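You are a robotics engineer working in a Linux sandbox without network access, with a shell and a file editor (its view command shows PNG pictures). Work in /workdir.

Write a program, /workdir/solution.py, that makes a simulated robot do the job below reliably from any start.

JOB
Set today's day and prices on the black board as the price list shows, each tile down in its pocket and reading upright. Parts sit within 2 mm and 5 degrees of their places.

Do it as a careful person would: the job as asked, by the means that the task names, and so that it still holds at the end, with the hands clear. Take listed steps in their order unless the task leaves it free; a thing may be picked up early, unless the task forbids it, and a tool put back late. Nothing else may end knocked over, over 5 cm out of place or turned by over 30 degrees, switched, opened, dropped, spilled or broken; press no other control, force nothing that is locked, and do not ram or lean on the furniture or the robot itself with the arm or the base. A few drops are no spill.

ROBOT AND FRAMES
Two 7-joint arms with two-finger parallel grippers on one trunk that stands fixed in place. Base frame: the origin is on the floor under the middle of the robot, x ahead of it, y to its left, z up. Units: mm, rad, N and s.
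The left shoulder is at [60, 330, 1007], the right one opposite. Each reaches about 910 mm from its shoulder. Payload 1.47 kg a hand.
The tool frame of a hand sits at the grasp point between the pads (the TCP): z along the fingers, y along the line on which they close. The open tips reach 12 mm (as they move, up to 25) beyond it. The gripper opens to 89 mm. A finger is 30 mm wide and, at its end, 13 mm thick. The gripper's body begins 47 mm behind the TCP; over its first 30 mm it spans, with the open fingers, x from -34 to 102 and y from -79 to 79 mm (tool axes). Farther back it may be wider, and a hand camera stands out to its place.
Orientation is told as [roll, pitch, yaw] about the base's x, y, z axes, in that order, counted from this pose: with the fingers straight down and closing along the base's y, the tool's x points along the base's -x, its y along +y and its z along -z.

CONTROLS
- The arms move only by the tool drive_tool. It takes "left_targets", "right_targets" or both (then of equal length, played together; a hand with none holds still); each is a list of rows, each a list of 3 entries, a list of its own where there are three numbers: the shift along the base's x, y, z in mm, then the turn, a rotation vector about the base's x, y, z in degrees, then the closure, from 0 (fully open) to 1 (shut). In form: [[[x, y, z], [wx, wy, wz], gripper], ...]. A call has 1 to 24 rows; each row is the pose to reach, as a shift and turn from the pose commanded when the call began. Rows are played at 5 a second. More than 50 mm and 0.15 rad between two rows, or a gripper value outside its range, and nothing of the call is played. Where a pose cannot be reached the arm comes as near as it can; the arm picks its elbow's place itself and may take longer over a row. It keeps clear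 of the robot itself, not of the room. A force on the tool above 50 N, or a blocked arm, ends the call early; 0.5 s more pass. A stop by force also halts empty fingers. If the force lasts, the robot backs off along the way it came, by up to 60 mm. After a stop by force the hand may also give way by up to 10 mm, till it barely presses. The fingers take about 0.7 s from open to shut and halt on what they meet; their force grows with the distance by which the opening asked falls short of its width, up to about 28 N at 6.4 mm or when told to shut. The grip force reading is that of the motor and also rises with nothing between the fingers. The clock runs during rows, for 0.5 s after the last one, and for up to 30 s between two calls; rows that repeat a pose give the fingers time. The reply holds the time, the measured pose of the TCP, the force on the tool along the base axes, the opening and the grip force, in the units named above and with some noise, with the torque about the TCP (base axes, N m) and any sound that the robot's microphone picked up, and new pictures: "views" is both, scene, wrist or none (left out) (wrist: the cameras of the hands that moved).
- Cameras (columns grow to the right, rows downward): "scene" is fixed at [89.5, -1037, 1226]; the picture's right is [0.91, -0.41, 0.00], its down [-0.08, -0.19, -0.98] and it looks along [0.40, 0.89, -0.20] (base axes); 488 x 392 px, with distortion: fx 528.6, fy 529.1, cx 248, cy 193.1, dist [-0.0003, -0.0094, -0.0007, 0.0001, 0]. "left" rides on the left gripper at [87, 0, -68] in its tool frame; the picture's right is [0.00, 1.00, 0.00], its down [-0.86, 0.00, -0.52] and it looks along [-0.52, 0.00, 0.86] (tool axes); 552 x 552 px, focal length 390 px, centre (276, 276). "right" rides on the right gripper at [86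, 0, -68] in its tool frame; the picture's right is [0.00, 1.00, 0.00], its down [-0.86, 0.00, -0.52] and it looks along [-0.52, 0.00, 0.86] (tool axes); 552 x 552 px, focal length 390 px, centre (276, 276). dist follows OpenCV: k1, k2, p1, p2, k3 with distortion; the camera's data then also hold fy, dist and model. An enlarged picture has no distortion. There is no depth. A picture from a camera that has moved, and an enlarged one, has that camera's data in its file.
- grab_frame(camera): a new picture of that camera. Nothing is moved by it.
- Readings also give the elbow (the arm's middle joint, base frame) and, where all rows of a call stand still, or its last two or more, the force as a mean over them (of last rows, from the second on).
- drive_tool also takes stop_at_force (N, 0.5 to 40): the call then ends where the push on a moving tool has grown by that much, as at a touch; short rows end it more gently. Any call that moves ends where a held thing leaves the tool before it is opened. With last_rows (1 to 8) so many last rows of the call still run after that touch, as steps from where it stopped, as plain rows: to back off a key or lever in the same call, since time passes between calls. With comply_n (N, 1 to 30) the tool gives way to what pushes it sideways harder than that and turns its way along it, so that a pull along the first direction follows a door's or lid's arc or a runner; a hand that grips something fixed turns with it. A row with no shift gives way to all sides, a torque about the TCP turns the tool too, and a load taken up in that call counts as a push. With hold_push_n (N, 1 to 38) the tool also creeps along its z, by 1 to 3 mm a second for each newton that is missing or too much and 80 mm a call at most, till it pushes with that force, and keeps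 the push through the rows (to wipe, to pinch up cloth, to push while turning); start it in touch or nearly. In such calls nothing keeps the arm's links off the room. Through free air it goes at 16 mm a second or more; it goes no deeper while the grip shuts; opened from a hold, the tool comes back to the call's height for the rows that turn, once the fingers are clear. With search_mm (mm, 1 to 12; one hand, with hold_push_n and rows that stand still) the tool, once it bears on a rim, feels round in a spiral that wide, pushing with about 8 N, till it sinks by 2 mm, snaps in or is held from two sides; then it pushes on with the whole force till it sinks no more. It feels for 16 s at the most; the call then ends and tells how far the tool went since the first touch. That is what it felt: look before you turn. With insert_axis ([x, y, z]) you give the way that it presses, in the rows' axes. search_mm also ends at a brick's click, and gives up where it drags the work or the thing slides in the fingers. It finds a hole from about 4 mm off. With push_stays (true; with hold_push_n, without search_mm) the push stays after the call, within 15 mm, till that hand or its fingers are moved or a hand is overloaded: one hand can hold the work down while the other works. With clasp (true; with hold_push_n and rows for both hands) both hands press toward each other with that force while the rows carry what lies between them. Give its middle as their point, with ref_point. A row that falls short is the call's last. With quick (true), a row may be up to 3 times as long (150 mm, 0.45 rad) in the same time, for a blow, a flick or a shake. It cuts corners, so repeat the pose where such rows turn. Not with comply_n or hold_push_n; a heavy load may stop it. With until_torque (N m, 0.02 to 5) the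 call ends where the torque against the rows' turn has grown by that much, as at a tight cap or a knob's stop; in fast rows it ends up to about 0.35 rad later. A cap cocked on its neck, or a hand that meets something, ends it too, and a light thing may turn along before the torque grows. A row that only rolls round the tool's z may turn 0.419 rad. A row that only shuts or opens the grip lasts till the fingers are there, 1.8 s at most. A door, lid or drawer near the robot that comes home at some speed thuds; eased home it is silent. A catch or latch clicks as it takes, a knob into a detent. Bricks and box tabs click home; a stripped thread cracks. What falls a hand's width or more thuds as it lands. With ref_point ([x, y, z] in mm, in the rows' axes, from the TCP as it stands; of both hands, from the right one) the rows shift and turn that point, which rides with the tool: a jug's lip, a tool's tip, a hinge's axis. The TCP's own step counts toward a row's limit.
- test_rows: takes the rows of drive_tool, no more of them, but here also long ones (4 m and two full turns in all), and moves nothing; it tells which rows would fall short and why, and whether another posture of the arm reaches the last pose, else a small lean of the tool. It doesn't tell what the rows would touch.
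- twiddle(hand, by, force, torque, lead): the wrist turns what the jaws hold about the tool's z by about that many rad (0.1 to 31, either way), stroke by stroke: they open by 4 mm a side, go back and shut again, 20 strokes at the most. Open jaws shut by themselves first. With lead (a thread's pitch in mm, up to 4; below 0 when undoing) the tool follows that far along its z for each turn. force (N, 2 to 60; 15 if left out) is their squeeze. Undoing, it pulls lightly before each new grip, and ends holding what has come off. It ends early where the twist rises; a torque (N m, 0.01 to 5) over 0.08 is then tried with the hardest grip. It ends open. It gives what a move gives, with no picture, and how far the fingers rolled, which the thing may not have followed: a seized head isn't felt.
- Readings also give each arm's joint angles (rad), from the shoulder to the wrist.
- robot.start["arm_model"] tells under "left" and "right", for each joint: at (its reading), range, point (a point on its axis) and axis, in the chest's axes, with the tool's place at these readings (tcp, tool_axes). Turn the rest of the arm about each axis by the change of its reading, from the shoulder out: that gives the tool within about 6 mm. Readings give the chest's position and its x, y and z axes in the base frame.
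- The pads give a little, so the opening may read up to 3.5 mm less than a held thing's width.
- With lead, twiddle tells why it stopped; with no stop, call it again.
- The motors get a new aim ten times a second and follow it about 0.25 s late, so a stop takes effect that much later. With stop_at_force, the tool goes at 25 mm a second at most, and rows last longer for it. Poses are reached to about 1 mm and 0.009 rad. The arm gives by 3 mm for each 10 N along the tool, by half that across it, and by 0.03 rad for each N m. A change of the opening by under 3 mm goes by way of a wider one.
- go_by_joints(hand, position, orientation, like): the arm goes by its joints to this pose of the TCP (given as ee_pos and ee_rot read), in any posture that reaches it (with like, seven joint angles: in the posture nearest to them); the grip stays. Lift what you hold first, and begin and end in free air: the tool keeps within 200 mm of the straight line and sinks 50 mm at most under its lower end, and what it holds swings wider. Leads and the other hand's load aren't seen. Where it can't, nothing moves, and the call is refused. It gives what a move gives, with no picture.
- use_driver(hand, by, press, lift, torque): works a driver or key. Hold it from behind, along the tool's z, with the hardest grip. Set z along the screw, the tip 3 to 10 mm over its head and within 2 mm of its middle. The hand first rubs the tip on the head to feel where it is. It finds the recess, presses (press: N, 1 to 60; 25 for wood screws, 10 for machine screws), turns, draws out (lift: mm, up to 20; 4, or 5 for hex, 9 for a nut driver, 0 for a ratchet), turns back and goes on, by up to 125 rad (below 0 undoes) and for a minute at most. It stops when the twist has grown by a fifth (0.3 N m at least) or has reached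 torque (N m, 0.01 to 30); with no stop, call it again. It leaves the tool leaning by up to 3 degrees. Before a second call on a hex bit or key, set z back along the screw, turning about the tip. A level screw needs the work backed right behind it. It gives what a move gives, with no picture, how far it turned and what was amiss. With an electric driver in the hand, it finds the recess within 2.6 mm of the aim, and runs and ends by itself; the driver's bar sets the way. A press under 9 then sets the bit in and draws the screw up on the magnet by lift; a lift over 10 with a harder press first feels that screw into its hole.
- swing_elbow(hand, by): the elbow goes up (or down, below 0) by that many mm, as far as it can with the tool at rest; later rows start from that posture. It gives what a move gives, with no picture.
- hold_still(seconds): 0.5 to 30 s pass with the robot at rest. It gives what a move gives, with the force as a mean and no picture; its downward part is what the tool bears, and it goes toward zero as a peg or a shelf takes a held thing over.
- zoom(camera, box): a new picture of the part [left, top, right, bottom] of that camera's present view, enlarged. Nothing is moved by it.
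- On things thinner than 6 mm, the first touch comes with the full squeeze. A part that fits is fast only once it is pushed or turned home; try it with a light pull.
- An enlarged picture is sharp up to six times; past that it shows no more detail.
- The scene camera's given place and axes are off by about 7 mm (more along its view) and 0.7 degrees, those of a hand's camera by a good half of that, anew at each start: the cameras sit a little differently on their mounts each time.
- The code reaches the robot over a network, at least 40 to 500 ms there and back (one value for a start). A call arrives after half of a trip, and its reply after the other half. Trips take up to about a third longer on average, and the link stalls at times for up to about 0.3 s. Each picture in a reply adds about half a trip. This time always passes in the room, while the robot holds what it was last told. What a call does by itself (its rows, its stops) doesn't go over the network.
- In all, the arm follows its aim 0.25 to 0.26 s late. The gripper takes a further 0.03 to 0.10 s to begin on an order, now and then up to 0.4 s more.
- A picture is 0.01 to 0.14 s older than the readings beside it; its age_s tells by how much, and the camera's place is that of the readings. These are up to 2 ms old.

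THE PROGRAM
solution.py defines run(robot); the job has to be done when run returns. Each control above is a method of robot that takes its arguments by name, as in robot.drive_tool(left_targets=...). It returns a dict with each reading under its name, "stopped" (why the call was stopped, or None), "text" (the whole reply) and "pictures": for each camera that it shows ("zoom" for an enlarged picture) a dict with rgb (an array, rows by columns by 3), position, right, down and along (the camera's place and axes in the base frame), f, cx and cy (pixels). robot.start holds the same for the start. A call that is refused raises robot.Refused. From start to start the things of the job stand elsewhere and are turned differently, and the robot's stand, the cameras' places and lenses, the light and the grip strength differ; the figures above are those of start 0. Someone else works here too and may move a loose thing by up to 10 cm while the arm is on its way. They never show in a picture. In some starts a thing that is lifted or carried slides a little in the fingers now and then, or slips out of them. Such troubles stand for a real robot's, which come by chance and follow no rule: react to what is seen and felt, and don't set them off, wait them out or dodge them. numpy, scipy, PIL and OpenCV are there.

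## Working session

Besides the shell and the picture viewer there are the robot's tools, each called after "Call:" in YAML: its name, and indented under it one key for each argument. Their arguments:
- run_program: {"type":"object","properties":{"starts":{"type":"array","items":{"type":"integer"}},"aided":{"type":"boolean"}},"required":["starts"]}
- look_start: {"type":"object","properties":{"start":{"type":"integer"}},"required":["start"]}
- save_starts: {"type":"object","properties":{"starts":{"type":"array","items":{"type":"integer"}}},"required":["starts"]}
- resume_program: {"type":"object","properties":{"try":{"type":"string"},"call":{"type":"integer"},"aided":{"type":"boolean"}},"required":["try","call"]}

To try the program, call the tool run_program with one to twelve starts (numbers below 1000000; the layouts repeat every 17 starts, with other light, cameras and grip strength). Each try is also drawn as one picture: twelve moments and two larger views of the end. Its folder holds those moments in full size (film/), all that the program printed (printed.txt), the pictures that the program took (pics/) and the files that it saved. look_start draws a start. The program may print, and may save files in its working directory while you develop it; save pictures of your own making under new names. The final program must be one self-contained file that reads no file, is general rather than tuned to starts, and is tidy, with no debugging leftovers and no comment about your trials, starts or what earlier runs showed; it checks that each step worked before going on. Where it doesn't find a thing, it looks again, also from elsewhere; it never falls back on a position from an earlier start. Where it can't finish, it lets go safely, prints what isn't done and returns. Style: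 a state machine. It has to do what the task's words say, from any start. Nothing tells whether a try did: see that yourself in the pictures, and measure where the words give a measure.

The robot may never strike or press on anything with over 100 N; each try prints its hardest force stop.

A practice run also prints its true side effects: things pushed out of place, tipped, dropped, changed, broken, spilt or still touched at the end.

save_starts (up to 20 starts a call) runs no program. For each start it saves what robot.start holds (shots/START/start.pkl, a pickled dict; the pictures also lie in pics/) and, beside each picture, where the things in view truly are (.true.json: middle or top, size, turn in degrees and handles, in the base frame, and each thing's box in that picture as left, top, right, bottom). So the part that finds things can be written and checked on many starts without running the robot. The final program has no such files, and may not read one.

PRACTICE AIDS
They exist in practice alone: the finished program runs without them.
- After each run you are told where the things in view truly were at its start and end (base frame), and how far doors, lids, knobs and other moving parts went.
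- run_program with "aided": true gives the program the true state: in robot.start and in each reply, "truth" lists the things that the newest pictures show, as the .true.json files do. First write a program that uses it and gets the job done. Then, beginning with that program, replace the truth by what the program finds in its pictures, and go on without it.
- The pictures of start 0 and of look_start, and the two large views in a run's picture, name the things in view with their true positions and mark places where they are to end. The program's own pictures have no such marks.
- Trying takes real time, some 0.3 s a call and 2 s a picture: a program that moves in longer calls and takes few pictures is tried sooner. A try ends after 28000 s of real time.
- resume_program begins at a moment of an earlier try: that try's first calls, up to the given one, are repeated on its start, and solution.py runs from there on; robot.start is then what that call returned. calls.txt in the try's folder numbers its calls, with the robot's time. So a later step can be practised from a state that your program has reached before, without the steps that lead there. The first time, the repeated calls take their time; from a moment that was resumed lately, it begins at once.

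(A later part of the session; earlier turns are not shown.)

View /workdir/runs/007_start0/film.png

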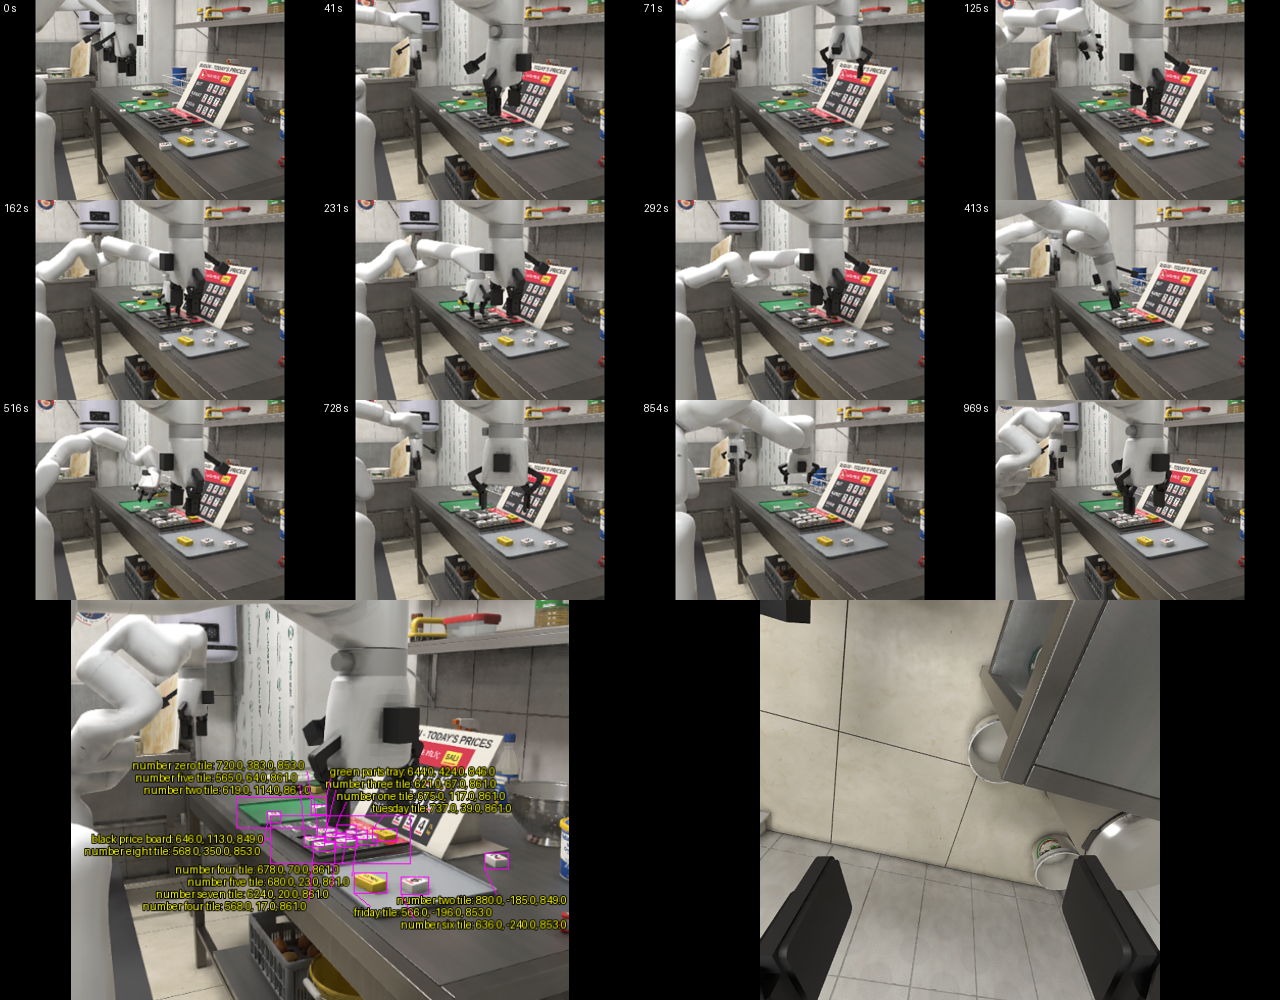

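```bash
cd /workdir; cat src/a_model.py src/b_vision.py
```

```text
"""Set the day and the prices on the black pocket board as the price list shows.

The hand cameras are calibrated on the board's pocket outlines.  The tiles pictured
on the price list are cut out and serve as the templates by which the real tiles are
recognised and measured, on the counter and in the fingers.  A state machine (Job)
then moves one tile at a time and checks every step by picture, grip width or touch.

Units are mm, degrees and N.  A frame is a 4 x 4 matrix in the base frame.  The frame
of a printed thing lies in the middle of its face, x to the right and y up as it reads.
"""
import itertools
from collections import Counter
from dataclasses import dataclass, field
from enum import Enum, auto
from functools import lru_cache
from typing import NamedTuple

import cv2
import numpy as np
from scipy.ndimage import gaussian_filter, gaussian_filter1d
from scipy.optimize import least_squares
from scipy.spatial.transform import Rotation


# ------------------------------------------------------------------ shapes of the things

class Kind(NamedTuple):
    """A sort of tile."""
    size: tuple         # width and height of its face
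    bar: tuple          # length, thickness and y of its red underline
    listed: float       # how much larger the list prints its lettering


DIGIT = Kind((30.0, 40.0), (21.6, 3.35, -13.7), 1.116)
DAY = Kind((56.0, 34.0), (44.0, 2.8, -11.5), 1.116)
TILE_THICKNESS = 18.0

BOARD_SIZE = (280.0, 235.0)
BOARD_THICKNESS = 19.0
BAND_HEIGHT = 58.0                  # the red band along the board's top
POCKETS = [(78.0, 86.5, DAY)] + [(x, y, DIGIT) for y in (29.5, -26.5, -82.5)
                                 for x in (-2.0, 45.0, 92.0)]
POCKET_DEPTH = 7.0
OUTLINE_EXCESS = 2.55               # a pocket's light outline, over the size of its tile
BLANK_SPOTS = [(x, y) for x in (-100.0, -70.0) for y in (-80.0, -35.0, 10.0)]

LIST_SCALE = 1.05                   # the list pictures the board at this scale
LIST_SLOPE = 60.0
LIST_WIDTH = 420.0
LIST_BELOW, LIST_ABOVE = 142.0, 166.0       # panel below and above the picture's middle

TRAY_SIZE = (250.0, 260.0)
TRAY_RIM, TRAY_FLOOR, RIM_WIDTH = 12.0, 4.0, 8.0
USUAL_COUNTER = 840.0               # where the search for the counter's height begins

FULL_OPENING = 88.7


def tip_depth(opening):
    """How far the finger tips reach beyond the TCP; they swing back as they open."""
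    return float(np.interp(opening, (0, 30, 36, 46, 62, 75, 89),
                           (24.3, 24.8, 24.5, 23.6, 20.8, 17.3, 12.1)))


def finger_boxes(opening):
    """Pads, pad carriers and links as (x, y, z) ranges in the tool frame."""
    half, tip = opening / 2, tip_depth(opening)
    boxes = [((-15, 15), (half, half + 13), (tip - 42, tip)),
             ((-12, 12), (half - 4, half + 34), (tip - 72, tip - 42))]
    return boxes + [(x, (-y[1], -y[0]), z) for x, y, z in boxes]


BODY_BOXES = [((-32, 32), (-52, 52), (-150, -47)),      # housing
              ((-9, 9), (-88, 88), (-95, -50)),         # outer links
              ((-57, -30), (-18, 18), (-130, -83)),     # plug
              ((30, 112), (-16, 16), (-130, -66)),      # camera and bracket
              ((-48, 48), (-48, 48), (-250, -150))]     # wrist


def box_points(box, step):
    """Points on the surface of a box."""
    axes = [np.linspace(a, b, int(np.ceil((b - a) / step)) + 1) for a, b in box]
    points = np.stack(np.meshgrid(*axes), -1).reshape(-1, 3)
    return points[np.isclose(points[..., None], np.array(box)).any((1, 2))]


@lru_cache(maxsize=None)
def hand_points(opening):
    """Points on the fingers and points on the rest of the hand, in the tool frame."""
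    return (np.vstack([box_points(box, 6) for box in finger_boxes(opening)]),
            np.vstack([box_points(box, 14) for box in BODY_BOXES]))


def tile_box(kind):
    width, height = kind.size
    return (-width / 2, width / 2), (-height / 2, height / 2), (-TILE_THICKNESS, 0)


@lru_cache(maxsize=None)
def tile_points(kind):
    return box_points(tile_box(kind), 9)


# ------------------------------------------------------------------------------ geometry

def frame(position=(0, 0, 0), yaw=0.0, pitch=0.0, roll=0.0):
    matrix = np.eye(4)
    matrix[:3, :3] = Rotation.from_euler("xyz", (roll, pitch, yaw), degrees=True).as_matrix()
    matrix[:3, 3] = position
    return matrix


def nudged(matrix, twist):
    """The frame shifted and turned in its own axes by (x, y, z, rotation vector)."""
    step = np.eye(4)
    step[:3, :3] = cv2.Rodrigues(np.radians(np.asarray(twist[3:], float)))[0]
    step[:3, 3] = twist[:3]
    return matrix @ step


def placed(matrix, points):
    """Points given in a frame (with or without z), in the base frame."""
    points = np.asarray(points, float)
    return points @ matrix[:3, :points.shape[-1]].T + matrix[:3, 3]


def local(matrix, points):
    return (np.asarray(points, float) - matrix[:3, 3]) @ matrix[:3, :3]


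def relative(outer, inner):
    return np.linalg.solve(outer, inner)


def yaw_of(matrix):
    return float(np.degrees(np.arctan2(matrix[1, 0], matrix[0, 0])))


def tilt_of(matrix):
    return float(np.degrees(np.arccos(np.clip(matrix[2, 2], -1, 1))))


def wrapped(angle):
    return (angle + 180) % 360 - 180


def flat_distance(a, b):
    return float(np.hypot(*(a[:2, 3] - b[:2, 3])))


FINGERS_DOWN = np.diag([-1.0, 1.0, -1.0, 1.0])
SHIFTS, TURNS = np.eye(6)[:3], np.eye(6)[3:]
SLIDING = np.array([*SHIFTS[:2], TURNS[2]])     # the freedoms of a thing on a known level
LEVEL = np.array([*SHIFTS, TURNS[2]])           # ... on an unknown level
FREE = np.eye(6)


class Pose(NamedTuple):
    """A tool pose whose closing line is level.  A positive lean lifts the camera."""
    x: float
    y: float
    z: float
    heading: float
    lean: float = 0.0

    @classmethod
    def of(cls, tool):
        heading = np.degrees(np.arctan2(-tool[0, 1], tool[1, 1]))
        return cls(*tool[:3, 3], heading, np.degrees(np.arctan2(tool[2, 0], -tool[2, 2])))

    @property
    def tool(self):
        return frame(self[:3], self.heading, self.lean) @ FINGERS_DOWN

    def raised(self, by):
        return self._replace(z=self.z + by)


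# ------------------------------------------------------------------------------ pictures

def grid(size, scale):
    """x and y of the pixel centres of a flat picture of that size, at scale px/mm."""
    columns, rows = (int(round(side * scale)) for side in size)
    return np.meshgrid((np.arange(columns) - (columns - 1) / 2) / scale,
                       ((rows - 1) / 2 - np.arange(rows)) / scale)


def rectangle(x, y, centre, size, soft):
    """Coverage of a rectangle whose edges are ramps of the width soft."""
    return (np.clip((size[0] / 2 - abs(x - centre[0])) / soft + 0.5, 0, 1)
            * np.clip((size[1] / 2 - abs(y - centre[1])) / soft + 0.5, 0, 1))


class View:
    """A hand camera's picture, with the parts that the robot's own hand hides."""

    def __init__(self, picture, arm):
        self.arm, self.tool = arm, arm.tool
        rgb = np.asarray(picture["rgb"], np.float32)
        self.green, self.white = np.ascontiguousarray(rgb[..., 1]), rgb.min(2)
        self.red = (rgb[..., 0] - rgb[..., 1]) / (rgb[..., 0] + rgb[..., 1] + 20)
        self.lens = np.array([[picture["f"], 0, picture["cx"] - 0.5],
                              [0, picture["f"], picture["cy"] - 0.5], [0, 0, 1]])
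        axes = np.column_stack([picture[name] for name in ("right", "down", "along")])
        self.given = frame(picture["position"])
        self.given[:3, :3] = Rotation.from_matrix(axes).as_matrix()
        self.clear = np.ones(rgb.shape[:2], np.float32)
        for box in finger_boxes(arm.opening):
            self.hide(self.tool, box)

    @property
    def camera(self):
        return nudged(self.given, self.arm.mount)

    def pixels(self, points):
        rays = local(self.camera, points) @ self.lens.T
        return rays[..., :2] / np.maximum(rays[..., 2:], 1.0)

    def on_plane(self, pixels, plane, mount=None):
        """Where the pixels' rays meet a plane, in that plane's x and y."""
        camera = relative(plane, self.camera if mount is None else nudged(self.given, mount))
        rays = np.column_stack([pixels, np.ones(len(pixels))]) @ np.linalg.inv(self.lens).T
        rays = rays @ camera[:3, :3].T
        return camera[:2, 3] - rays[:, :2] * camera[2, 3] / rays[:, 2:]

    def silhouette(self, matrix, box):
        """Mask of the pixels that a box covers."""
        corners = self.pixels(placed(matrix, list(itertools.product(*box))))
        mask = np.zeros(self.clear.shape, np.uint8)
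        hull = cv2.convexHull(np.clip(corners, -2e4, 2e4).round().astype(np.int32))
        return cv2.fillConvexPoly(mask, hull, 1) > 0

    def hide(self, matrix, box):
        self.clear[self.silhouette(matrix, box)] = 0

    def flat(self, layer, plane, size, scale):
        """The layer as it looks on a plane, seen square on."""
        columns, rows = (int(round(side * scale)) for side in size)
        to_plane = np.array([[1, 0, -(columns - 1) / 2], [0, -1, (rows - 1) / 2],
                             [0, 0, scale]])
        warp = self.lens @ relative(self.camera, plane)[:3, [0, 1, 3]] @ to_plane
        return cv2.warpPerspective(layer, warp, (columns, rows),
                                   flags=cv2.INTER_LINEAR | cv2.WARP_INVERSE_MAP)

    def sample(self, layer, points):
        """The layer at the points, NaN where they are hidden or outside the picture."""
        at = self.pixels(points).reshape(len(points), -1, 2).astype(np.float32)
        values = cv2.remap(layer, at, None, cv2.INTER_CUBIC)
        values[cv2.remap(self.clear, at, None, cv2.INTER_LINEAR) < 0.99] = np.nan
        return values.reshape(points.shape[:-1])

    def shows(self, matrix, size):
        """Whether the whole of a face lies in clear view."""
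        ahead = local(self.camera, matrix[:3, 3])[2] > 0
        return ahead and self.flat(self.clear, matrix, size, 0.5).min() > 0.99

    def grain(self, matrix):
        """The size of a pixel, in mm, at the frame's origin."""
        return local(self.camera, matrix[:3, 3])[2] / self.lens[0, 0]


# -------------------------------------------------------------- the board and the price list

def best_match(view, layers, templates, planes, size, scale):
    """Score and frame of the best place for the templates on any of the planes."""
    x, y = grid(size, scale)
    best = (-1.0, None)
    layers = [cv2.GaussianBlur(layer * view.clear, (0, 0), 1.2) for layer in layers]
    for plane in planes:
        score = 0
        for layer, template in zip(layers, templates):
            flat = view.flat(layer, plane, size, scale)
            flat[::2, ::2] += 0.05       # keeps blank areas from matching by chance
            score += cv2.matchTemplate(flat, template.astype(np.float32), cv2.TM_CCOEFF_NORMED)
        row, column = np.unravel_index(score.argmax(), score.shape)
        if score[row, column] / len(layers) > best[0]:
            height, width = templates[0].shape
            patch = np.s_[row:row + height, column:column + width]
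            best = (score[row, column] / len(layers),
                    plane @ frame((x[patch].mean(), y[patch].mean(), 0)))
    return best


def band_template(x, y):
    return rectangle(x, y, (0, (BOARD_SIZE[1] - BAND_HEIGHT) / 2), (BOARD_SIZE[0], BAND_HEIGHT), 4)


def spot_board(view, height):
    """A rough frame of the board, from its red band and its pocket outlines."""
    x, y = grid(np.add(BOARD_SIZE, 10), 0.4)
    outlines = sum(rectangle(x, y, place, np.add(kind.size, 6), 4)
                   - rectangle(x, y, place, np.add(kind.size, -1), 4) for *place, kind in POCKETS)
    thin = cv2.morphologyEx(view.white, cv2.MORPH_TOPHAT, np.ones((5, 5)))
    layers = np.clip(thin / 40, 0, 1), np.clip(view.red * 3, 0, 1)
    middle = view.on_plane(view.lens[None, :2, 2], frame((0, 0, height)))[0]
    planes = [frame((*middle, height), yaw) for yaw in range(0, 360, 3)]
    return best_match(view, layers, (outlines, band_template(x, y)), planes, (900, 900), 0.4)[1]


def spot_list(view, board):
    """A rough frame of the list's picture, which leans on the counter behind the board."""
    x, y = (axis / LIST_SCALE for axis in grid(np.multiply(BOARD_SIZE, LIST_SCALE), 0.4))
    cells = sum(rectangle(x, y, place, kind.size, 4) for *place, kind in POCKETS)
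    layers = view.green / 255, np.clip(view.red * 3, 0, 1)
    foot = board[:3, 3] - (0, 0, BOARD_THICKNESS)
    planes = [frame(foot + (behind, 0, 0), yaw, roll=LIST_SLOPE) @ frame((0, LIST_BELOW, 0))
              for behind in range(100, 340, 12) for yaw in range(-114, -65, 6)]
    return best_match(view, layers, (cells, band_template(x, y)), planes, (900, 330), 0.4)[1]


def outline(pockets, excess, scale=1.0):
    """Points along the sides of the pockets, with their outward normals."""
    points, normals = [], []
    for *place, kind in pockets:
        for normal in np.array([(1, 0), (-1, 0), (0, 1), (0, -1)]):
            for share in np.linspace(-0.38, 0.38, 5):
                points.append(place + np.add(kind.size, excess) * (normal / 2 + share * normal[::-1]))
                normals.append(normal)
    return np.array(points) * scale, np.array(normals, float)


def trace(view, plane, points, normals, reach, ridge):
    """Search across an outline for a light line (ridge) or for a light-to-dark edge.

    Returns the indices of the points where one was found, and its pixels there."""
    step, blur = 0.1, max(0.6, 0.9 * view.grain(plane))
    rim = int(2.5 * blur / step)
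    across = np.arange(-round(reach / step) - rim, round(reach / step) + rim + 1) * step
    strips = (points[:, None, None] + across[:, None, None] * normals[:, None, None]
              + np.linspace(-2, 2, 5)[:, None] * normals[:, None, None, ::-1])
    profile = view.sample(view.white if ridge else view.green, placed(plane, strips)).mean(2)
    order = 2 if ridge else 1
    response = -gaussian_filter1d(profile, blur / step, 1, order, truncate=2.5 + ridge)
    response = np.nan_to_num(response[:, rim:-rim]) * (blur / step) ** order
    peak = response.argmax(1)
    found = np.flatnonzero((response.max(1) > 5) & (peak > 0) & (peak < response.shape[1] - 1))
    on_line = points + across[rim + peak, None] * normals
    return found, view.pixels(placed(plane, on_line[found]))


def fit_outline(views, plane, lines, freedoms, reaches, ridge=True, calibrate=()):
    """Fit a printed outline to the views, and with it the camera mounts of those arms.

    Returns the frame, the share of the visible outline that fits, and its point count."""
    points, normals = lines
    doubt = np.array([4, 4, 4, 0.5, 0.5, 0.5])      # of a camera's mount as it is given
    count = len(freedoms)
    for reach in reaches:
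        traced = [(view, *trace(view, plane, points, normals, reach, ridge)) for view in views]
        if sum(len(found) for _, found, _ in traced) < 6:
            return plane, 0.0, 0

        def misfit(values):
            mounts = dict(zip(calibrate, values[count:].reshape(-1, 6)))
            moved = nudged(plane, values[:count] @ freedoms)
            gaps = [((view.on_plane(pixels, moved, mounts.get(view.arm)) - points[found])
                     * normals[found]).sum(1) for view, found, pixels in traced]
            return np.concatenate([*gaps, 0.02 * values[:count],
                                   *(0.2 * mount / doubt for mount in mounts.values())])

        first = np.concatenate([np.zeros(count), *(arm.mount for arm in calibrate)])
        fit = least_squares(misfit, first, loss="soft_l1", f_scale=0.05 + 0.08 * reach, max_nfev=40)
        plane = nudged(plane, fit.x[:count] @ freedoms)
        for arm, mount in zip(calibrate, fit.x[count:].reshape(-1, 6)):
            arm.mount = mount
    good = int((abs(fit.fun[:-len(first)]) < 0.6).sum())
    visible = sum(np.isfinite(view.sample(view.green, placed(plane, points))).sum() for view in views)
    return plane, good / max(visible, 1), good


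# ---------------------------------------------------------------------------------- tiles

FACE_SCALE = 2.5        # px/mm of the face templates
FACE_MARGIN = 4.4       # the rounded rim of a tile, both sides together, is left out


class Face:
    """The print of a tile: ink from 0 (paper) to 1."""

    def __init__(self, kind, lettering):
        self.kind = kind
        self.size = np.subtract(kind.size, FACE_MARGIN)
        self.x, self.y = grid(self.size, FACE_SCALE)
        length, thickness, bar_y = kind.bar
        self.lettered = self.y > bar_y + thickness / 2 + 1.5
        bar = rectangle(self.x, self.y, (0, bar_y), (length, thickness), 0.9)
        self.ink = lettering * self.lettered + 0.95 * bar

    @classmethod
    def from_list(cls, view, cell, kind):
        size = np.subtract(kind.size, FACE_MARGIN) * kind.listed
        print_ = view.flat(view.green, cell, size, FACE_SCALE / kind.listed)
        dark, paper = np.percentile(print_, (3, 70))
        return cls(kind, np.clip((paper - print_) / max(paper - dark, 1.0), 0, 1))

    def likeness(self, other):
        if other.kind != self.kind:
            return 0.0
        a, b = (gaussian_filter(face.ink, 1.5)[self.lettered] for face in (self, other))
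        return float(np.corrcoef(a, b)[0, 1])

    @lru_cache(maxsize=None)
    def bases(self, blur):
        """Orthonormal bases for shading alone and for the print under any shading and focus."""
        ink = [gaussian_filter(self.ink, blur * FACE_SCALE, order, mode="nearest")
               for order in ((0, 0), (0, 2), (2, 0), (1, 1))]
        shading = [np.ones_like(self.x), self.x, self.y]
        columns = shading + ink + [ink[0] * self.x, ink[0] * self.y]
        basis = np.linalg.qr(np.column_stack([column.ravel() for column in columns]))[0]
        return basis[:, :3], basis

    def misfit(self, view, matrix, blur):
        """What the print leaves unexplained there; its squares sum to 1 if it explains nothing."""
        flat = view.flat(view.green, matrix, self.size, FACE_SCALE)
        flat = cv2.GaussianBlur(flat, (0, 0), blur * FACE_SCALE, borderType=cv2.BORDER_REPLICATE)
        shading, basis = self.bases(round(float(np.hypot(blur, 0.5 * view.grain(matrix))), 1))
        flat = flat.ravel() - shading @ (shading.T @ flat.ravel())
        return (flat - basis @ (basis.T @ flat)) / max(np.linalg.norm(flat), 1.0)

    def align(self, view, matrix, freedoms, doubts, blurs=(1.6, 0.6)):
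        """Fit the face's frame to a view.  Returns the unexplained share and the frame."""
        values = np.zeros(len(freedoms))
        steps = np.where(abs(freedoms[:, :3]).any(1), 0.3, 1.0)
        for blur in blurs:
            def misfit(at):
                return self.misfit(view, nudged(matrix, at @ freedoms), blur)

            for _ in range(10):
                gaps = misfit(values)
                slopes = np.column_stack([misfit(values + step) - misfit(values - step)
                                          for step in np.diag(steps)]) / (2 * steps)
                prior = np.diag((gaps @ gaps + 1e-3) / 150 / np.square(doubts))
                change = -np.linalg.solve(slopes.T @ slopes + prior, slopes.T @ gaps + prior @ values)
                values += change / max(1.0, abs(change / steps).max() / 12)
                if abs(change / steps).max() < 0.1:
                    break
        gaps = misfit(values)
        return float(gaps @ gaps), nudged(matrix, values @ freedoms)


@dataclass(eq=False)
class Tile:
    frame: np.ndarray
    kind: Kind
    face: Face = None       # the listed face that it shows, None if it shows none of them
    misfit: float = 1.0
    grain: float = 9.0      # pixel size of the view that it was measured in
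    failed: set = field(default_factory=set)    # grips that did not work where it lies

    @property
    def quality(self):
        """Ranks sightings: recognised ones first, then the sharper and nearer ones."""
        return 100 * (self.face is not None) - self.grain * (1 + 20 * self.misfit)

    def update(self, sighting):
        if flat_distance(self.frame, sighting.frame) > 8:
            self.failed = set()
        self.frame, self.face = sighting.frame, sighting.face
        self.misfit, self.grain = sighting.misfit, sighting.grain


def underlines(view, height, behind):
    """Middle, direction and length of each short red bar, taken to lie at that height."""
    plane = frame((0, 0, height))
    thin = cv2.morphologyEx(cv2.GaussianBlur(view.red, (0, 0), 0.7), cv2.MORPH_TOPHAT,
                            np.ones((25, 25)))
    red = (np.minimum(thin, view.red) > 0.13) & (view.clear > 0) & ~behind
    count, labels, stats, _ = cv2.connectedComponentsWithStats(red.astype(np.uint8))
    for label in range(1, count):
        if not 12 < stats[label, cv2.CC_STAT_AREA] < 6000:
            continue
        rows, columns = np.nonzero(labels == label)
        points = view.on_plane(np.column_stack([columns, rows]), plane)
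        spread, axes = np.linalg.eigh(np.cov(points.T))
        thickness, length = np.sqrt(12 * abs(spread))
        if 14 < length < 60 and thickness < 0.33 * length:
            yield points.mean(0), np.degrees(np.arctan2(axes[1, 1], axes[0, 1])), length


def spot_tiles(view, faces, height, behind):
    """The face-up tiles in a view.  behind masks what cannot be a tile."""
    tiles = []
    for middle, direction, length in underlines(view, height, behind):
        kind = min((DIGIT, DAY), key=lambda kind: abs(np.log(length / kind.bar[0])))
        guesses = [frame((*middle, height), direction + turn) @ frame((0, -kind.bar[2], 0))
                   for turn in (0, 180)]
        guesses = [guess for guess in guesses if view.shows(guess, np.subtract(kind.size, 3))]
        pairs = [(face, guess) for face in faces if face.kind == kind for guess in guesses]
        pairs.sort(key=lambda pair: np.square(pair[0].misfit(view, pair[1], 1.6)).sum())
        fits = [(*face.align(view, guess, FREE, (8, 8, 12, 1.5, 1.5, 10)), face)
                for face, guess in pairs[:3]]
        if fits:
            misfit, matrix, face = min(fits, key=lambda fit: fit[0])
            if misfit < ANY_TILE and abs(matrix[2, 3] - height) < 45:
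                listed = face if misfit < SAME_FACE else None
                tiles.append(Tile(matrix, kind, listed, misfit, view.grain(matrix)))
    return tiles


SAME_FACE = 0.09        # unexplained share up to which a tile shows a listed face
ANY_TILE = 0.7          # ... and up to which it is a tile at all
```

```bash
cd /workdir; cat src/c_arm.py src/d_room.py
```

```text
# ---------------------------------------------------------------------------------- arms

class Dropped(Exception):
    """The tile has left the fingers."""


class Stuck(Exception):
    """A hand could not get to where it was sent."""


class Arm:
    """One arm: its reach, its latest readings and its motions."""

    ROW_MM, ROW_DEGREES = 36.0, 7.0

    def __init__(self, robot, name):
        self.robot, self.name = robot, name
        self.side = 1 if name == "left" else -1
        model = robot.start["arm_model"][name]
        points, last_axis = np.array(model["point"]), np.array(model["axis"][6])
        hand = np.array(model["tcp"]) - points[4]
        self.shoulder = robot.start["chest position"] + points[0] @ robot.start["chest axes"]
        self.span = np.linalg.norm(np.diff(points[[0, 3, 4]], axis=0), axis=1).sum()
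        self.hand_length = abs(hand @ last_axis)
        self.wrist_offset = np.linalg.norm(np.cross(hand, last_axis))
        self.spin = -np.sign(hand @ last_axis)
        self.mount = np.zeros(6)        # correction of the camera's place on the hand
        self.closure = 0.0
        self.held_width = None
        self.read(robot.start)
        self.aim = self.tool            # the commanded frame, as far as it is known

    def read(self, reply):
        roll, pitch, yaw = np.degrees(reply[f"{self.name}_ee_rot"])
        self.tool = frame(reply[f"{self.name}_ee_pos"], yaw, pitch, roll) @ FINGERS_DOWN
        self.opening = reply[f"{self.name}_grip_width"]
        self.last_joint = np.degrees(reply[f"{self.name}_joint angles"][6])

    @property
    def pose(self):
        return Pose.of(self.aim)

    def bearing(self, x, y):
        return np.degrees(np.arctan2(y - self.shoulder[1], x - self.shoulder[0]))

    def turn(self, pose):
        """The wrist's turn; its stops lie at 0 and 360, with the camera toward the shoulder."""
        return (pose.heading - self.bearing(pose.x, pose.y)) % 360

    def spare_reach(self, pose):
        heading, lean = np.radians(pose[3:])
        along = np.array([-np.sin(lean) * np.cos(heading), -np.sin(lean) * np.sin(heading),
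                          -np.cos(lean)])
        flange = np.array(pose[:3]) - self.hand_length * along - self.shoulder
        axial = flange @ along
        radial = np.sqrt(max(flange @ flange - axial ** 2, 0.0))
        return self.span - np.hypot(axial, radial - self.wrist_offset)

    def effort(self, pose):
        """A cost that grows near the limits of the arm and is infinite beyond them."""
        spare, from_stop = self.spare_reach(pose), 180 - abs(self.turn(pose) - 180)
        if spare < 4 or from_stop < 8:
            return np.inf
        return (max(0.0, 30 - spare) / 14) ** 2 + (max(0.0, 25 - from_stop) / 14) ** 2

    def path(self, goals, start=None):
        """Poses, one row apart, through the goals; the wrist keeps between its stops."""
        turn = self.turn(start or self.pose)
        if start is None:
            start, by_joint = self.pose, 180 + self.spin * self.last_joint
            turn = by_joint + wrapped(turn - by_joint)
        poses, here = [], np.array(start._replace(heading=turn))
        for goal in goals:
            there = np.array(goal._replace(heading=self.turn(goal)))
            line = np.linspace(here, there, 41)
            line[:, 3] += self.bearing(line[:, 0], line[:, 1])
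            steps = np.diff(line, axis=0)
            rows = 40 * max(np.linalg.norm(steps[:, :3], axis=1).max() / self.ROW_MM,
                            np.linalg.norm(steps[:, 3:], axis=1).max() / self.ROW_DEGREES)
            pace = np.cumsum([0.4, *np.ones(int(np.ceil(rows))), 0.4])
            for share in pace / pace[-1]:
                x, y, z, turn, lean = here + share * (there - here)
                poses.append(Pose(x, y, z, turn + self.bearing(x, y), lean))
            here = there
        return poses

    def rows(self, poses):
        tools = [pose.tool for pose in poses]
        turns = Rotation.from_matrix([tool[:3, :3] @ self.aim[:3, :3].T for tool in tools])
        return {f"{self.name}_targets": [
            [(tool[:3, 3] - self.aim[:3, 3]).tolist(), turn.tolist(), self.closure]
            for tool, turn in zip(tools, turns.as_rotvec(degrees=True))]}

    def can_follow(self, poses):
        """Ask the controller whether it could drive through these poses."""
        picks = np.unique(np.linspace(0, len(poses) - 1, 24).round().astype(int))
        try:
            reply = self.robot.test_rows(**self.rows([poses[index] for index in picks]))
        except self.robot.Refused:
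            return True
        return "would fall short" not in reply["text"]

    def play(self, poses, **options):
        """Drive through the poses.  Returns False if the arm was stopped or fell short."""
        for first in range(0, len(poses), 24):
            part = poses[first:first + 24]
            reply = self.robot.drive_tool(**self.rows(part), **options)
            self.read(reply)
            error = relative(part[-1].tool, self.tool)
            arrived = (not reply["stopped"] and "out of reach" not in reply["text"]
                       and np.linalg.norm(error[:3, 3]) < 3)
            self.aim = self.tool
            if arrived:     # most of the difference is the joints' own scatter
                turn = Rotation.from_matrix(error[:3, :3]).as_rotvec(degrees=True)
                self.aim = nudged(part[-1].tool, 0.3 * np.concatenate([error[:3, 3], turn]))
            if self.held_width and self.opening < self.held_width - 5:
                self.held_width = None
                raise Dropped
            if not arrived:
                return False
        return True

    def drive(self, *goals):
        if not self.play(self.path(goals)):
            raise Stuck(f"the {self.name} hand did not get to {np.round(goals[-1])}")

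    def rise(self, by):
        """Go straight up, as far as the arm can."""
        self.play(self.path([self.pose.raised(by)]))

    def lower(self, goal, slow, force=4.0):
        """Go down to the goal, slowly over the last mm.  Returns True if it touched first."""
        start = self.pose
        height = max(start.z - goal.z, 1.0)
        slow = min(slow, height)
        heights = [*np.linspace(height, slow, 2 + int((height - slow) / 12))[1:],
                   *np.linspace(slow, 0, 2 + min(int(slow / 1.1), 15))[1:]]
        return not self.play([goal.raised(up) for up in heights], stop_at_force=force)

    def feel_in(self, radius):
        """Bearing on a rim, feel round for the hole and push into it."""
        self.play([self.pose] * 3, hold_push_n=6, search_mm=radius, insert_axis=[0, 0, -1])

    def set_opening(self, opening):
        """Choose the opening that the fingers take during the next motion."""
        self.closure = float(np.clip(1 - opening / FULL_OPENING, 0, 1))

    def work_fingers(self, opening):
        self.held_width = None
        self.set_opening(opening)
        self.play([self.pose] * 4)

    def look(self, box=None):
        """A new picture from the hand's camera, or of a part of its view."""
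        reply = (self.robot.grab_frame(camera=self.name) if box is None
                 else self.robot.zoom(camera=self.name, box=[float(edge) for edge in box]))
        return View(reply["pictures"][self.name if box is None else "zoom"], self)


# --------------------------------------------------------------------- what is known so far

CAMERA_AT = np.array([87.0, 0.0, -68.0])        # in the tool frame
CAMERA_ALONG = np.array([-0.52, 0.0, 0.855])
LOOK_HEIGHT = 50.0      # from where a tile is looked at, above the pose that grips it
CARRY_HEIGHT = 24.0     # of a carried tile's underside above the board


def view_pose(point, heading, lean, distance):
    """The pose at which the hand's camera looks at the point from that distance."""
    ahead = placed(Pose(0, 0, 0, heading, lean).tool, CAMERA_AT + distance * CAMERA_ALONG)
    return Pose(*(point - ahead), heading, lean)


class Room:
    """The board, the list, the trays and the tiles, as last seen."""

    def __init__(self):
        self.board = self.sheet = None      # frames of the board and of the list's picture
        self.wanted = []                    # the listed face for each pocket
        self.trays, self.tiles = [], []

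    @property
    def counter(self):
        return self.board[2, 3] - BOARD_THICKNESS

    def seat(self, pocket):
        """The frame of a tile that sits in that pocket."""
        return self.board @ frame((*POCKETS[pocket][:2], TILE_THICKNESS - POCKET_DEPTH))

    def on_pocket(self, pocket):
        """The tiles that lie in or across that pocket."""
        half = np.divide(POCKETS[pocket][2].size, 2) + 3
        return [tile for tile in self.tiles
                if (abs(local(self.seat(pocket), placed(tile.frame, tile_points(tile.kind)))[:, :2])
                    < half).all(1).any()]

    def sits_in(self, tile, pocket):
        offset = relative(self.seat(pocket), tile.frame)
        return (tile.face is self.wanted[pocket] and np.hypot(*offset[:2, 3]) < 3
                and abs(offset[2, 3]) < 2.5 and abs(yaw_of(offset)) < 4 and tilt_of(offset) < 5)

    def open_pockets(self):
        return [pocket for pocket in range(len(POCKETS))
                if not any(self.sits_in(tile, pocket) for tile in self.tiles)]

    def loose_tiles(self):
        return [tile for tile in self.tiles
                if not any(self.sits_in(tile, pocket) for pocket in range(len(POCKETS)))]

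    def over_board(self, matrix):
        return bool((abs(local(self.board, matrix[:3, 3])[:2]) < np.divide(BOARD_SIZE, 2)).all())

    def move_board(self, board):
        """Take a new frame for the board; the tiles on it go along."""
        for tile in self.tiles:
            if self.over_board(tile.frame):
                tile.frame = board @ relative(self.board, tile.frame)
        self.board = board

    def blocks(self, skip):
        """Top frame and size of everything low that stands on the counter."""
        blocks = [(tile.frame, tile.kind.size) for tile in self.tiles if tile is not skip]
        for tray in self.trays:
            x, y = np.subtract(TRAY_SIZE, RIM_WIDTH) / 2
            blocks.append((tray @ frame((0, 0, TRAY_FLOOR - TRAY_RIM)), TRAY_SIZE))
            for side in (-1, 1):
                blocks.append((tray @ frame((side * x, 0, 0)), (RIM_WIDTH, TRAY_SIZE[1])))
                blocks.append((tray @ frame((0, side * y, 0)), (TRAY_SIZE[0], RIM_WIDTH)))
        return blocks + [(self.board, BOARD_SIZE)]

    def low_gap(self, points, skip=None):
        """The least distance from the points to the counter and the low things on it."""
        gap = points[:, 2].min() - self.counter
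        points = points[points[:, 2] < self.counter + 70]
        if len(points):
            middle = points.mean(0)
            radius = np.linalg.norm(points - middle, axis=1).max()
            for top, size in self.blocks(skip):
                if np.linalg.norm(top[:3, 3] - middle) < radius + np.hypot(*size) / 2 + 20:
                    near = local(top, points)
                    beside = (abs(near[:, :2]) - np.divide(size, 2)).max(1)
                    gap = min(gap, np.maximum(beside, near[:, 2]).min())
        return gap

    def high_gap(self, points, tcp):
        """The least distance to the list, and to the unmapped clutter that flanks it."""
        if self.sheet is None:
            return np.inf
        x, y, z = local(self.sheet, points).T
        to_list = np.maximum.reduce([abs(x) - LIST_WIDTH / 2, z,
                                     points[:, 2] - placed(self.sheet, (0, LIST_ABOVE))[2]])
        foot = frame(placed(self.sheet, (0, -LIST_BELOW)), yaw_of(self.sheet))
        _, behind, above = local(foot, points).T
        limit = max(80.0, local(foot, tcp)[1] + 65)
        return min(to_list.min(), np.maximum(limit - behind, above - 200).min())

    def gaps(self, pose, opening, skip=None, load=()):
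        """Clearance of the hand and its load from the low things and from the high ones."""
        fingers, body = (placed(pose.tool, part) for part in hand_points(round(opening)))
        points = np.vstack([fingers, placed(pose.tool, np.reshape(load, (-1, 3)))])
        return (min(self.low_gap(points, skip), self.low_gap(body, skip) - 4),
                self.high_gap(np.vstack([points, body]), pose[:3]))

    def is_free(self, arm, pose, load=()):
        """Whether the hand may pass through that pose, with its fingers at any opening."""
        if arm.spare_reach(pose) < 2:
            return False
        if self.board is None:
            return True
        low, high = self.gaps(pose, 40 if len(load) else 60, load=load)
        return low > 3 and high > 8

    def route(self, arm, goal, load=(), start=None):
        """Goals that lead the hand there: straight on, or turning over open counter."""
        here = start or arm.pose
        routes = [[goal]]
        if self.board is not None:
            top = max(here.z, goal.z)
            x = self.board[0, 3] - 50
            middle = (here.y + goal.y) / 2
            for z in (top, top + 40):
                for y in np.linspace(middle, arm.shoulder[1], 3):
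                    ends = [Pose(x, y, z, arm.turn(end) + arm.bearing(x, y), end.lean)
                            for end in (here, goal)]
                    routes += [[ends[0], goal], [ends[1], goal], [*ends, goal]]
        for goals in routes:
            if all(self.is_free(arm, pose, load) for pose in arm.path(goals, start)[1:-1]):
                return goals
        return None

    def absorb(self, views):
        """Bring the tiles up to date with these views.  Returns the tiles that they show."""
        faces, shown = list(dict.fromkeys(self.wanted)), {}
        for view in views:
            panel = ((-LIST_WIDTH / 2, LIST_WIDTH / 2), (-LIST_BELOW + 22, LIST_ABOVE), (-1, 0))
            for new in spot_tiles(view, faces, self.counter + 22, view.silhouette(self.sheet, panel)):
                known = min((tile for tile in self.tiles if tile.kind == new.kind),
                            key=lambda tile: flat_distance(tile.frame, new.frame), default=None)
                if known is None or flat_distance(known.frame, new.frame) > 16:
                    self.tiles.append(new)
                    shown[new] = new.quality
                elif new.quality > shown.get(known, known.quality if new.face is None else -np.inf):
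                    known.update(new)
                    shown[known] = new.quality
                else:
                    shown.setdefault(known, new.quality)
        self.tiles = [tile for tile in self.tiles if tile in shown
                      or sum(view.shows(tile.frame, tile.kind.size) for view in views) < 2]
        return [tile for tile, quality in shown.items() if quality == tile.quality]


# ------------------------------------------------------------------------------ planning

SEAT_GRIP, DEEP_GRIP = 8.5, 13.0    # how far the finger tips reach down a tile's sides
SEAT_SLACK = 3.6                    # how far the fingers may open between seated tiles
SEAT_LEANS = range(-20, 36, 5)
FETCH_LEANS = range(-20, 66, 5)


@lru_cache(maxsize=None)
def pad_offset(lean, depth, width):
    """The TCP's place, toward the camera and up, that centres the pads on a tile's sides."""
    x, z = np.meshgrid(np.linspace(-15, 15, 61), tip_depth(width) - np.linspace(0, 30, 61))
    sin, cos = np.sin(np.radians(lean)), np.cos(np.radians(lean))
    along, up = x * cos + z * sin, x * sin - z * cos
    top = up.min() + depth
    return -along[up < top].mean(), -top


class Grip(NamedTuple):
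    """A way to hold a tile."""
    arm: Arm
    kind: Kind
    quarter: int        # the hand's heading in quarter turns from the tile's own
    lean: float
    depth: float
    slack: float = SEAT_SLACK

    @property
    def width(self):
        return self.kind.size[1 - self.quarter % 2]

    def pose(self, tile_frame):
        heading = yaw_of(tile_frame) + 90 * self.quarter
        along, up = pad_offset(self.lean, self.depth, self.width)
        x, y, z = tile_frame[:3, 3]
        return Pose(x - along * np.cos(np.radians(heading)), y - along * np.sin(np.radians(heading)),
                    z + up, heading, self.lean)

    def effort(self, tile_frame):
        pose = self.pose(tile_frame)
        return max(self.arm.effort(pose), self.arm.effort(pose.raised(LOOK_HEIGHT)))


def between_pads(in_hand, grip):
    """A tile's frame in the tool frame, centred and squared up as the closed pads do it."""
    pitch = np.degrees(np.arctan2(in_hand[0, 2], -in_hand[2, 2]))
    return (frame((in_hand[0, 3], 0, in_hand[2, 3]), pitch=-pitch) @ FINGERS_DOWN
            @ frame(yaw=-90 * grip.quarter))


class Move(NamedTuple):
    """One carry of a tile: into a pocket or, with pocket None, to a spot for a new grip."""
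    tile: Tile
    grip: Grip
    goal: np.ndarray
    pocket: int = None


class Planner:
    """Chooses the next tile, the hand, the grip and, where needed, a stop on the way."""

    def __init__(self, room, arms):
        self.room, self.arms = room, arms

    def cost(self, grip, tile_frame, tile):
        """What it costs to hold the tile there with that grip and to open the fingers."""
        effort = grip.effort(tile_frame)
        if effort == np.inf:
            return np.inf
        low, high = self.room.gaps(grip.pose(tile_frame), grip.width + grip.slack, skip=tile)
        if low < 0.3 or high < 12:
            return np.inf
        return effort + 0.4 * max(0.0, 2 - low) + (max(0.0, 30 - high) / 15) ** 2

    def grips(self, kind, leans, depth):
        for arm, quarter, lean in itertools.product(self.arms, range(4), leans):
            yield (lean / (18 if lean > 0 else 12)) ** 2, Grip(arm, kind, quarter, lean, depth)

    def pick_up(self, tile, grip):
        """The cost of picking the tile up, and the grip with the opening that suits."""
        if grip[:4] not in tile.failed and (grip.quarter % 2, grip.depth) not in tile.failed:
            for slack, extra in ((12.0, 0.0), (7.0, 0.7), (SEAT_SLACK, 2.5)):
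                cost = self.cost(grip._replace(slack=slack), tile.frame, tile)
                if cost < np.inf:
                    return cost + extra, grip._replace(slack=slack)
        return np.inf, grip

    def seatings(self, tile, pocket):
        """The grips with which the tile can go into the pocket, with their costs."""
        costs = [(bias + self.cost(grip, self.room.seat(pocket), tile), grip)
                 for bias, grip in self.grips(tile.kind, SEAT_LEANS, SEAT_GRIP)]
        return [(cost, grip) for cost, grip in costs if cost < np.inf]

    def direct(self, tile, pocket):
        options = [(np.inf, None)]
        for cost, grip in self.seatings(tile, pocket):
            more, grip = self.pick_up(tile, grip)
            options.append((cost + more, Move(tile, grip, self.room.seat(pocket), pocket)))
        return min(options, key=lambda option: option[0])

    def spots(self, tile):
        """Frames for the tile on the free, flat part of the board."""
        others = [other for other in self.room.tiles if other is not tile]
        for place in BLANK_SPOTS:
            spot = self.room.board @ frame((*place, TILE_THICKNESS))
            if all(flat_distance(spot, other.frame) > 64 for other in others):
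                yield from (spot @ frame(yaw=yaw) for yaw in range(0, 360, 15))

    def via_spot(self, tile, pocket=None):
        """The first of two moves: to a spot from which a new grip reaches the pocket."""
        fetches = []
        for depth, extra in ((DEEP_GRIP, 0.0), (SEAT_GRIP, 1.0)):
            for bias, grip in self.grips(tile.kind, FETCH_LEANS, depth):
                cost, grip = self.pick_up(tile, grip)
                fetches += [(cost + extra + bias / 2, grip)] * int(cost < np.inf)
        seatings = [] if pocket is None else self.seatings(tile, pocket)
        options = []
        for spot in self.spots(tile):
            legs = [min(((cost + grip.effort(spot), grip) for cost, grip in choices),
                        key=lambda leg: leg[0], default=(np.inf, None))
                    for choices in ([fetches] if pocket is None else [fetches, seatings])]
            options.append((sum(cost for cost, _ in legs), spot, [grip for _, grip in legs]))
        for cost, spot, grips in sorted(options, key=lambda option: option[0]):
            if cost < np.inf and all(self.cost(grip._replace(slack=12.0), spot, tile) < np.inf
                                     for grip in grips):
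                return Move(tile, grips[0], spot)
        return None

    def next_move(self, busy_arm):
        room = self.room
        pairs = [(tile, pocket) for pocket in room.open_pockets() for tile in room.loose_tiles()
                 if tile.face is room.wanted[pocket] and set(room.on_pocket(pocket)) <= {tile}]
        options = []
        for tile, pocket in pairs:
            cost, move = self.direct(tile, pocket)
            if cost < (np.inf if room.over_board(tile.frame) else 6):
                options.append((cost + 2 * (move.grip.arm is not busy_arm)
                                - 20 * room.over_board(tile.frame), move))
        if options:
            return min(options, key=lambda option: option[0])[1]
        in_the_way = [(tile, None) for pocket in room.open_pockets()
                      for tile in room.on_pocket(pocket) if tile in room.loose_tiles()]
        moves = itertools.chain((self.via_spot(*pair) for pair in pairs),
                                (self.direct(*pair)[1] for pair in pairs),
                                (self.via_spot(*pair) for pair in in_the_way))
        return next((move for move in moves if move), None)
```

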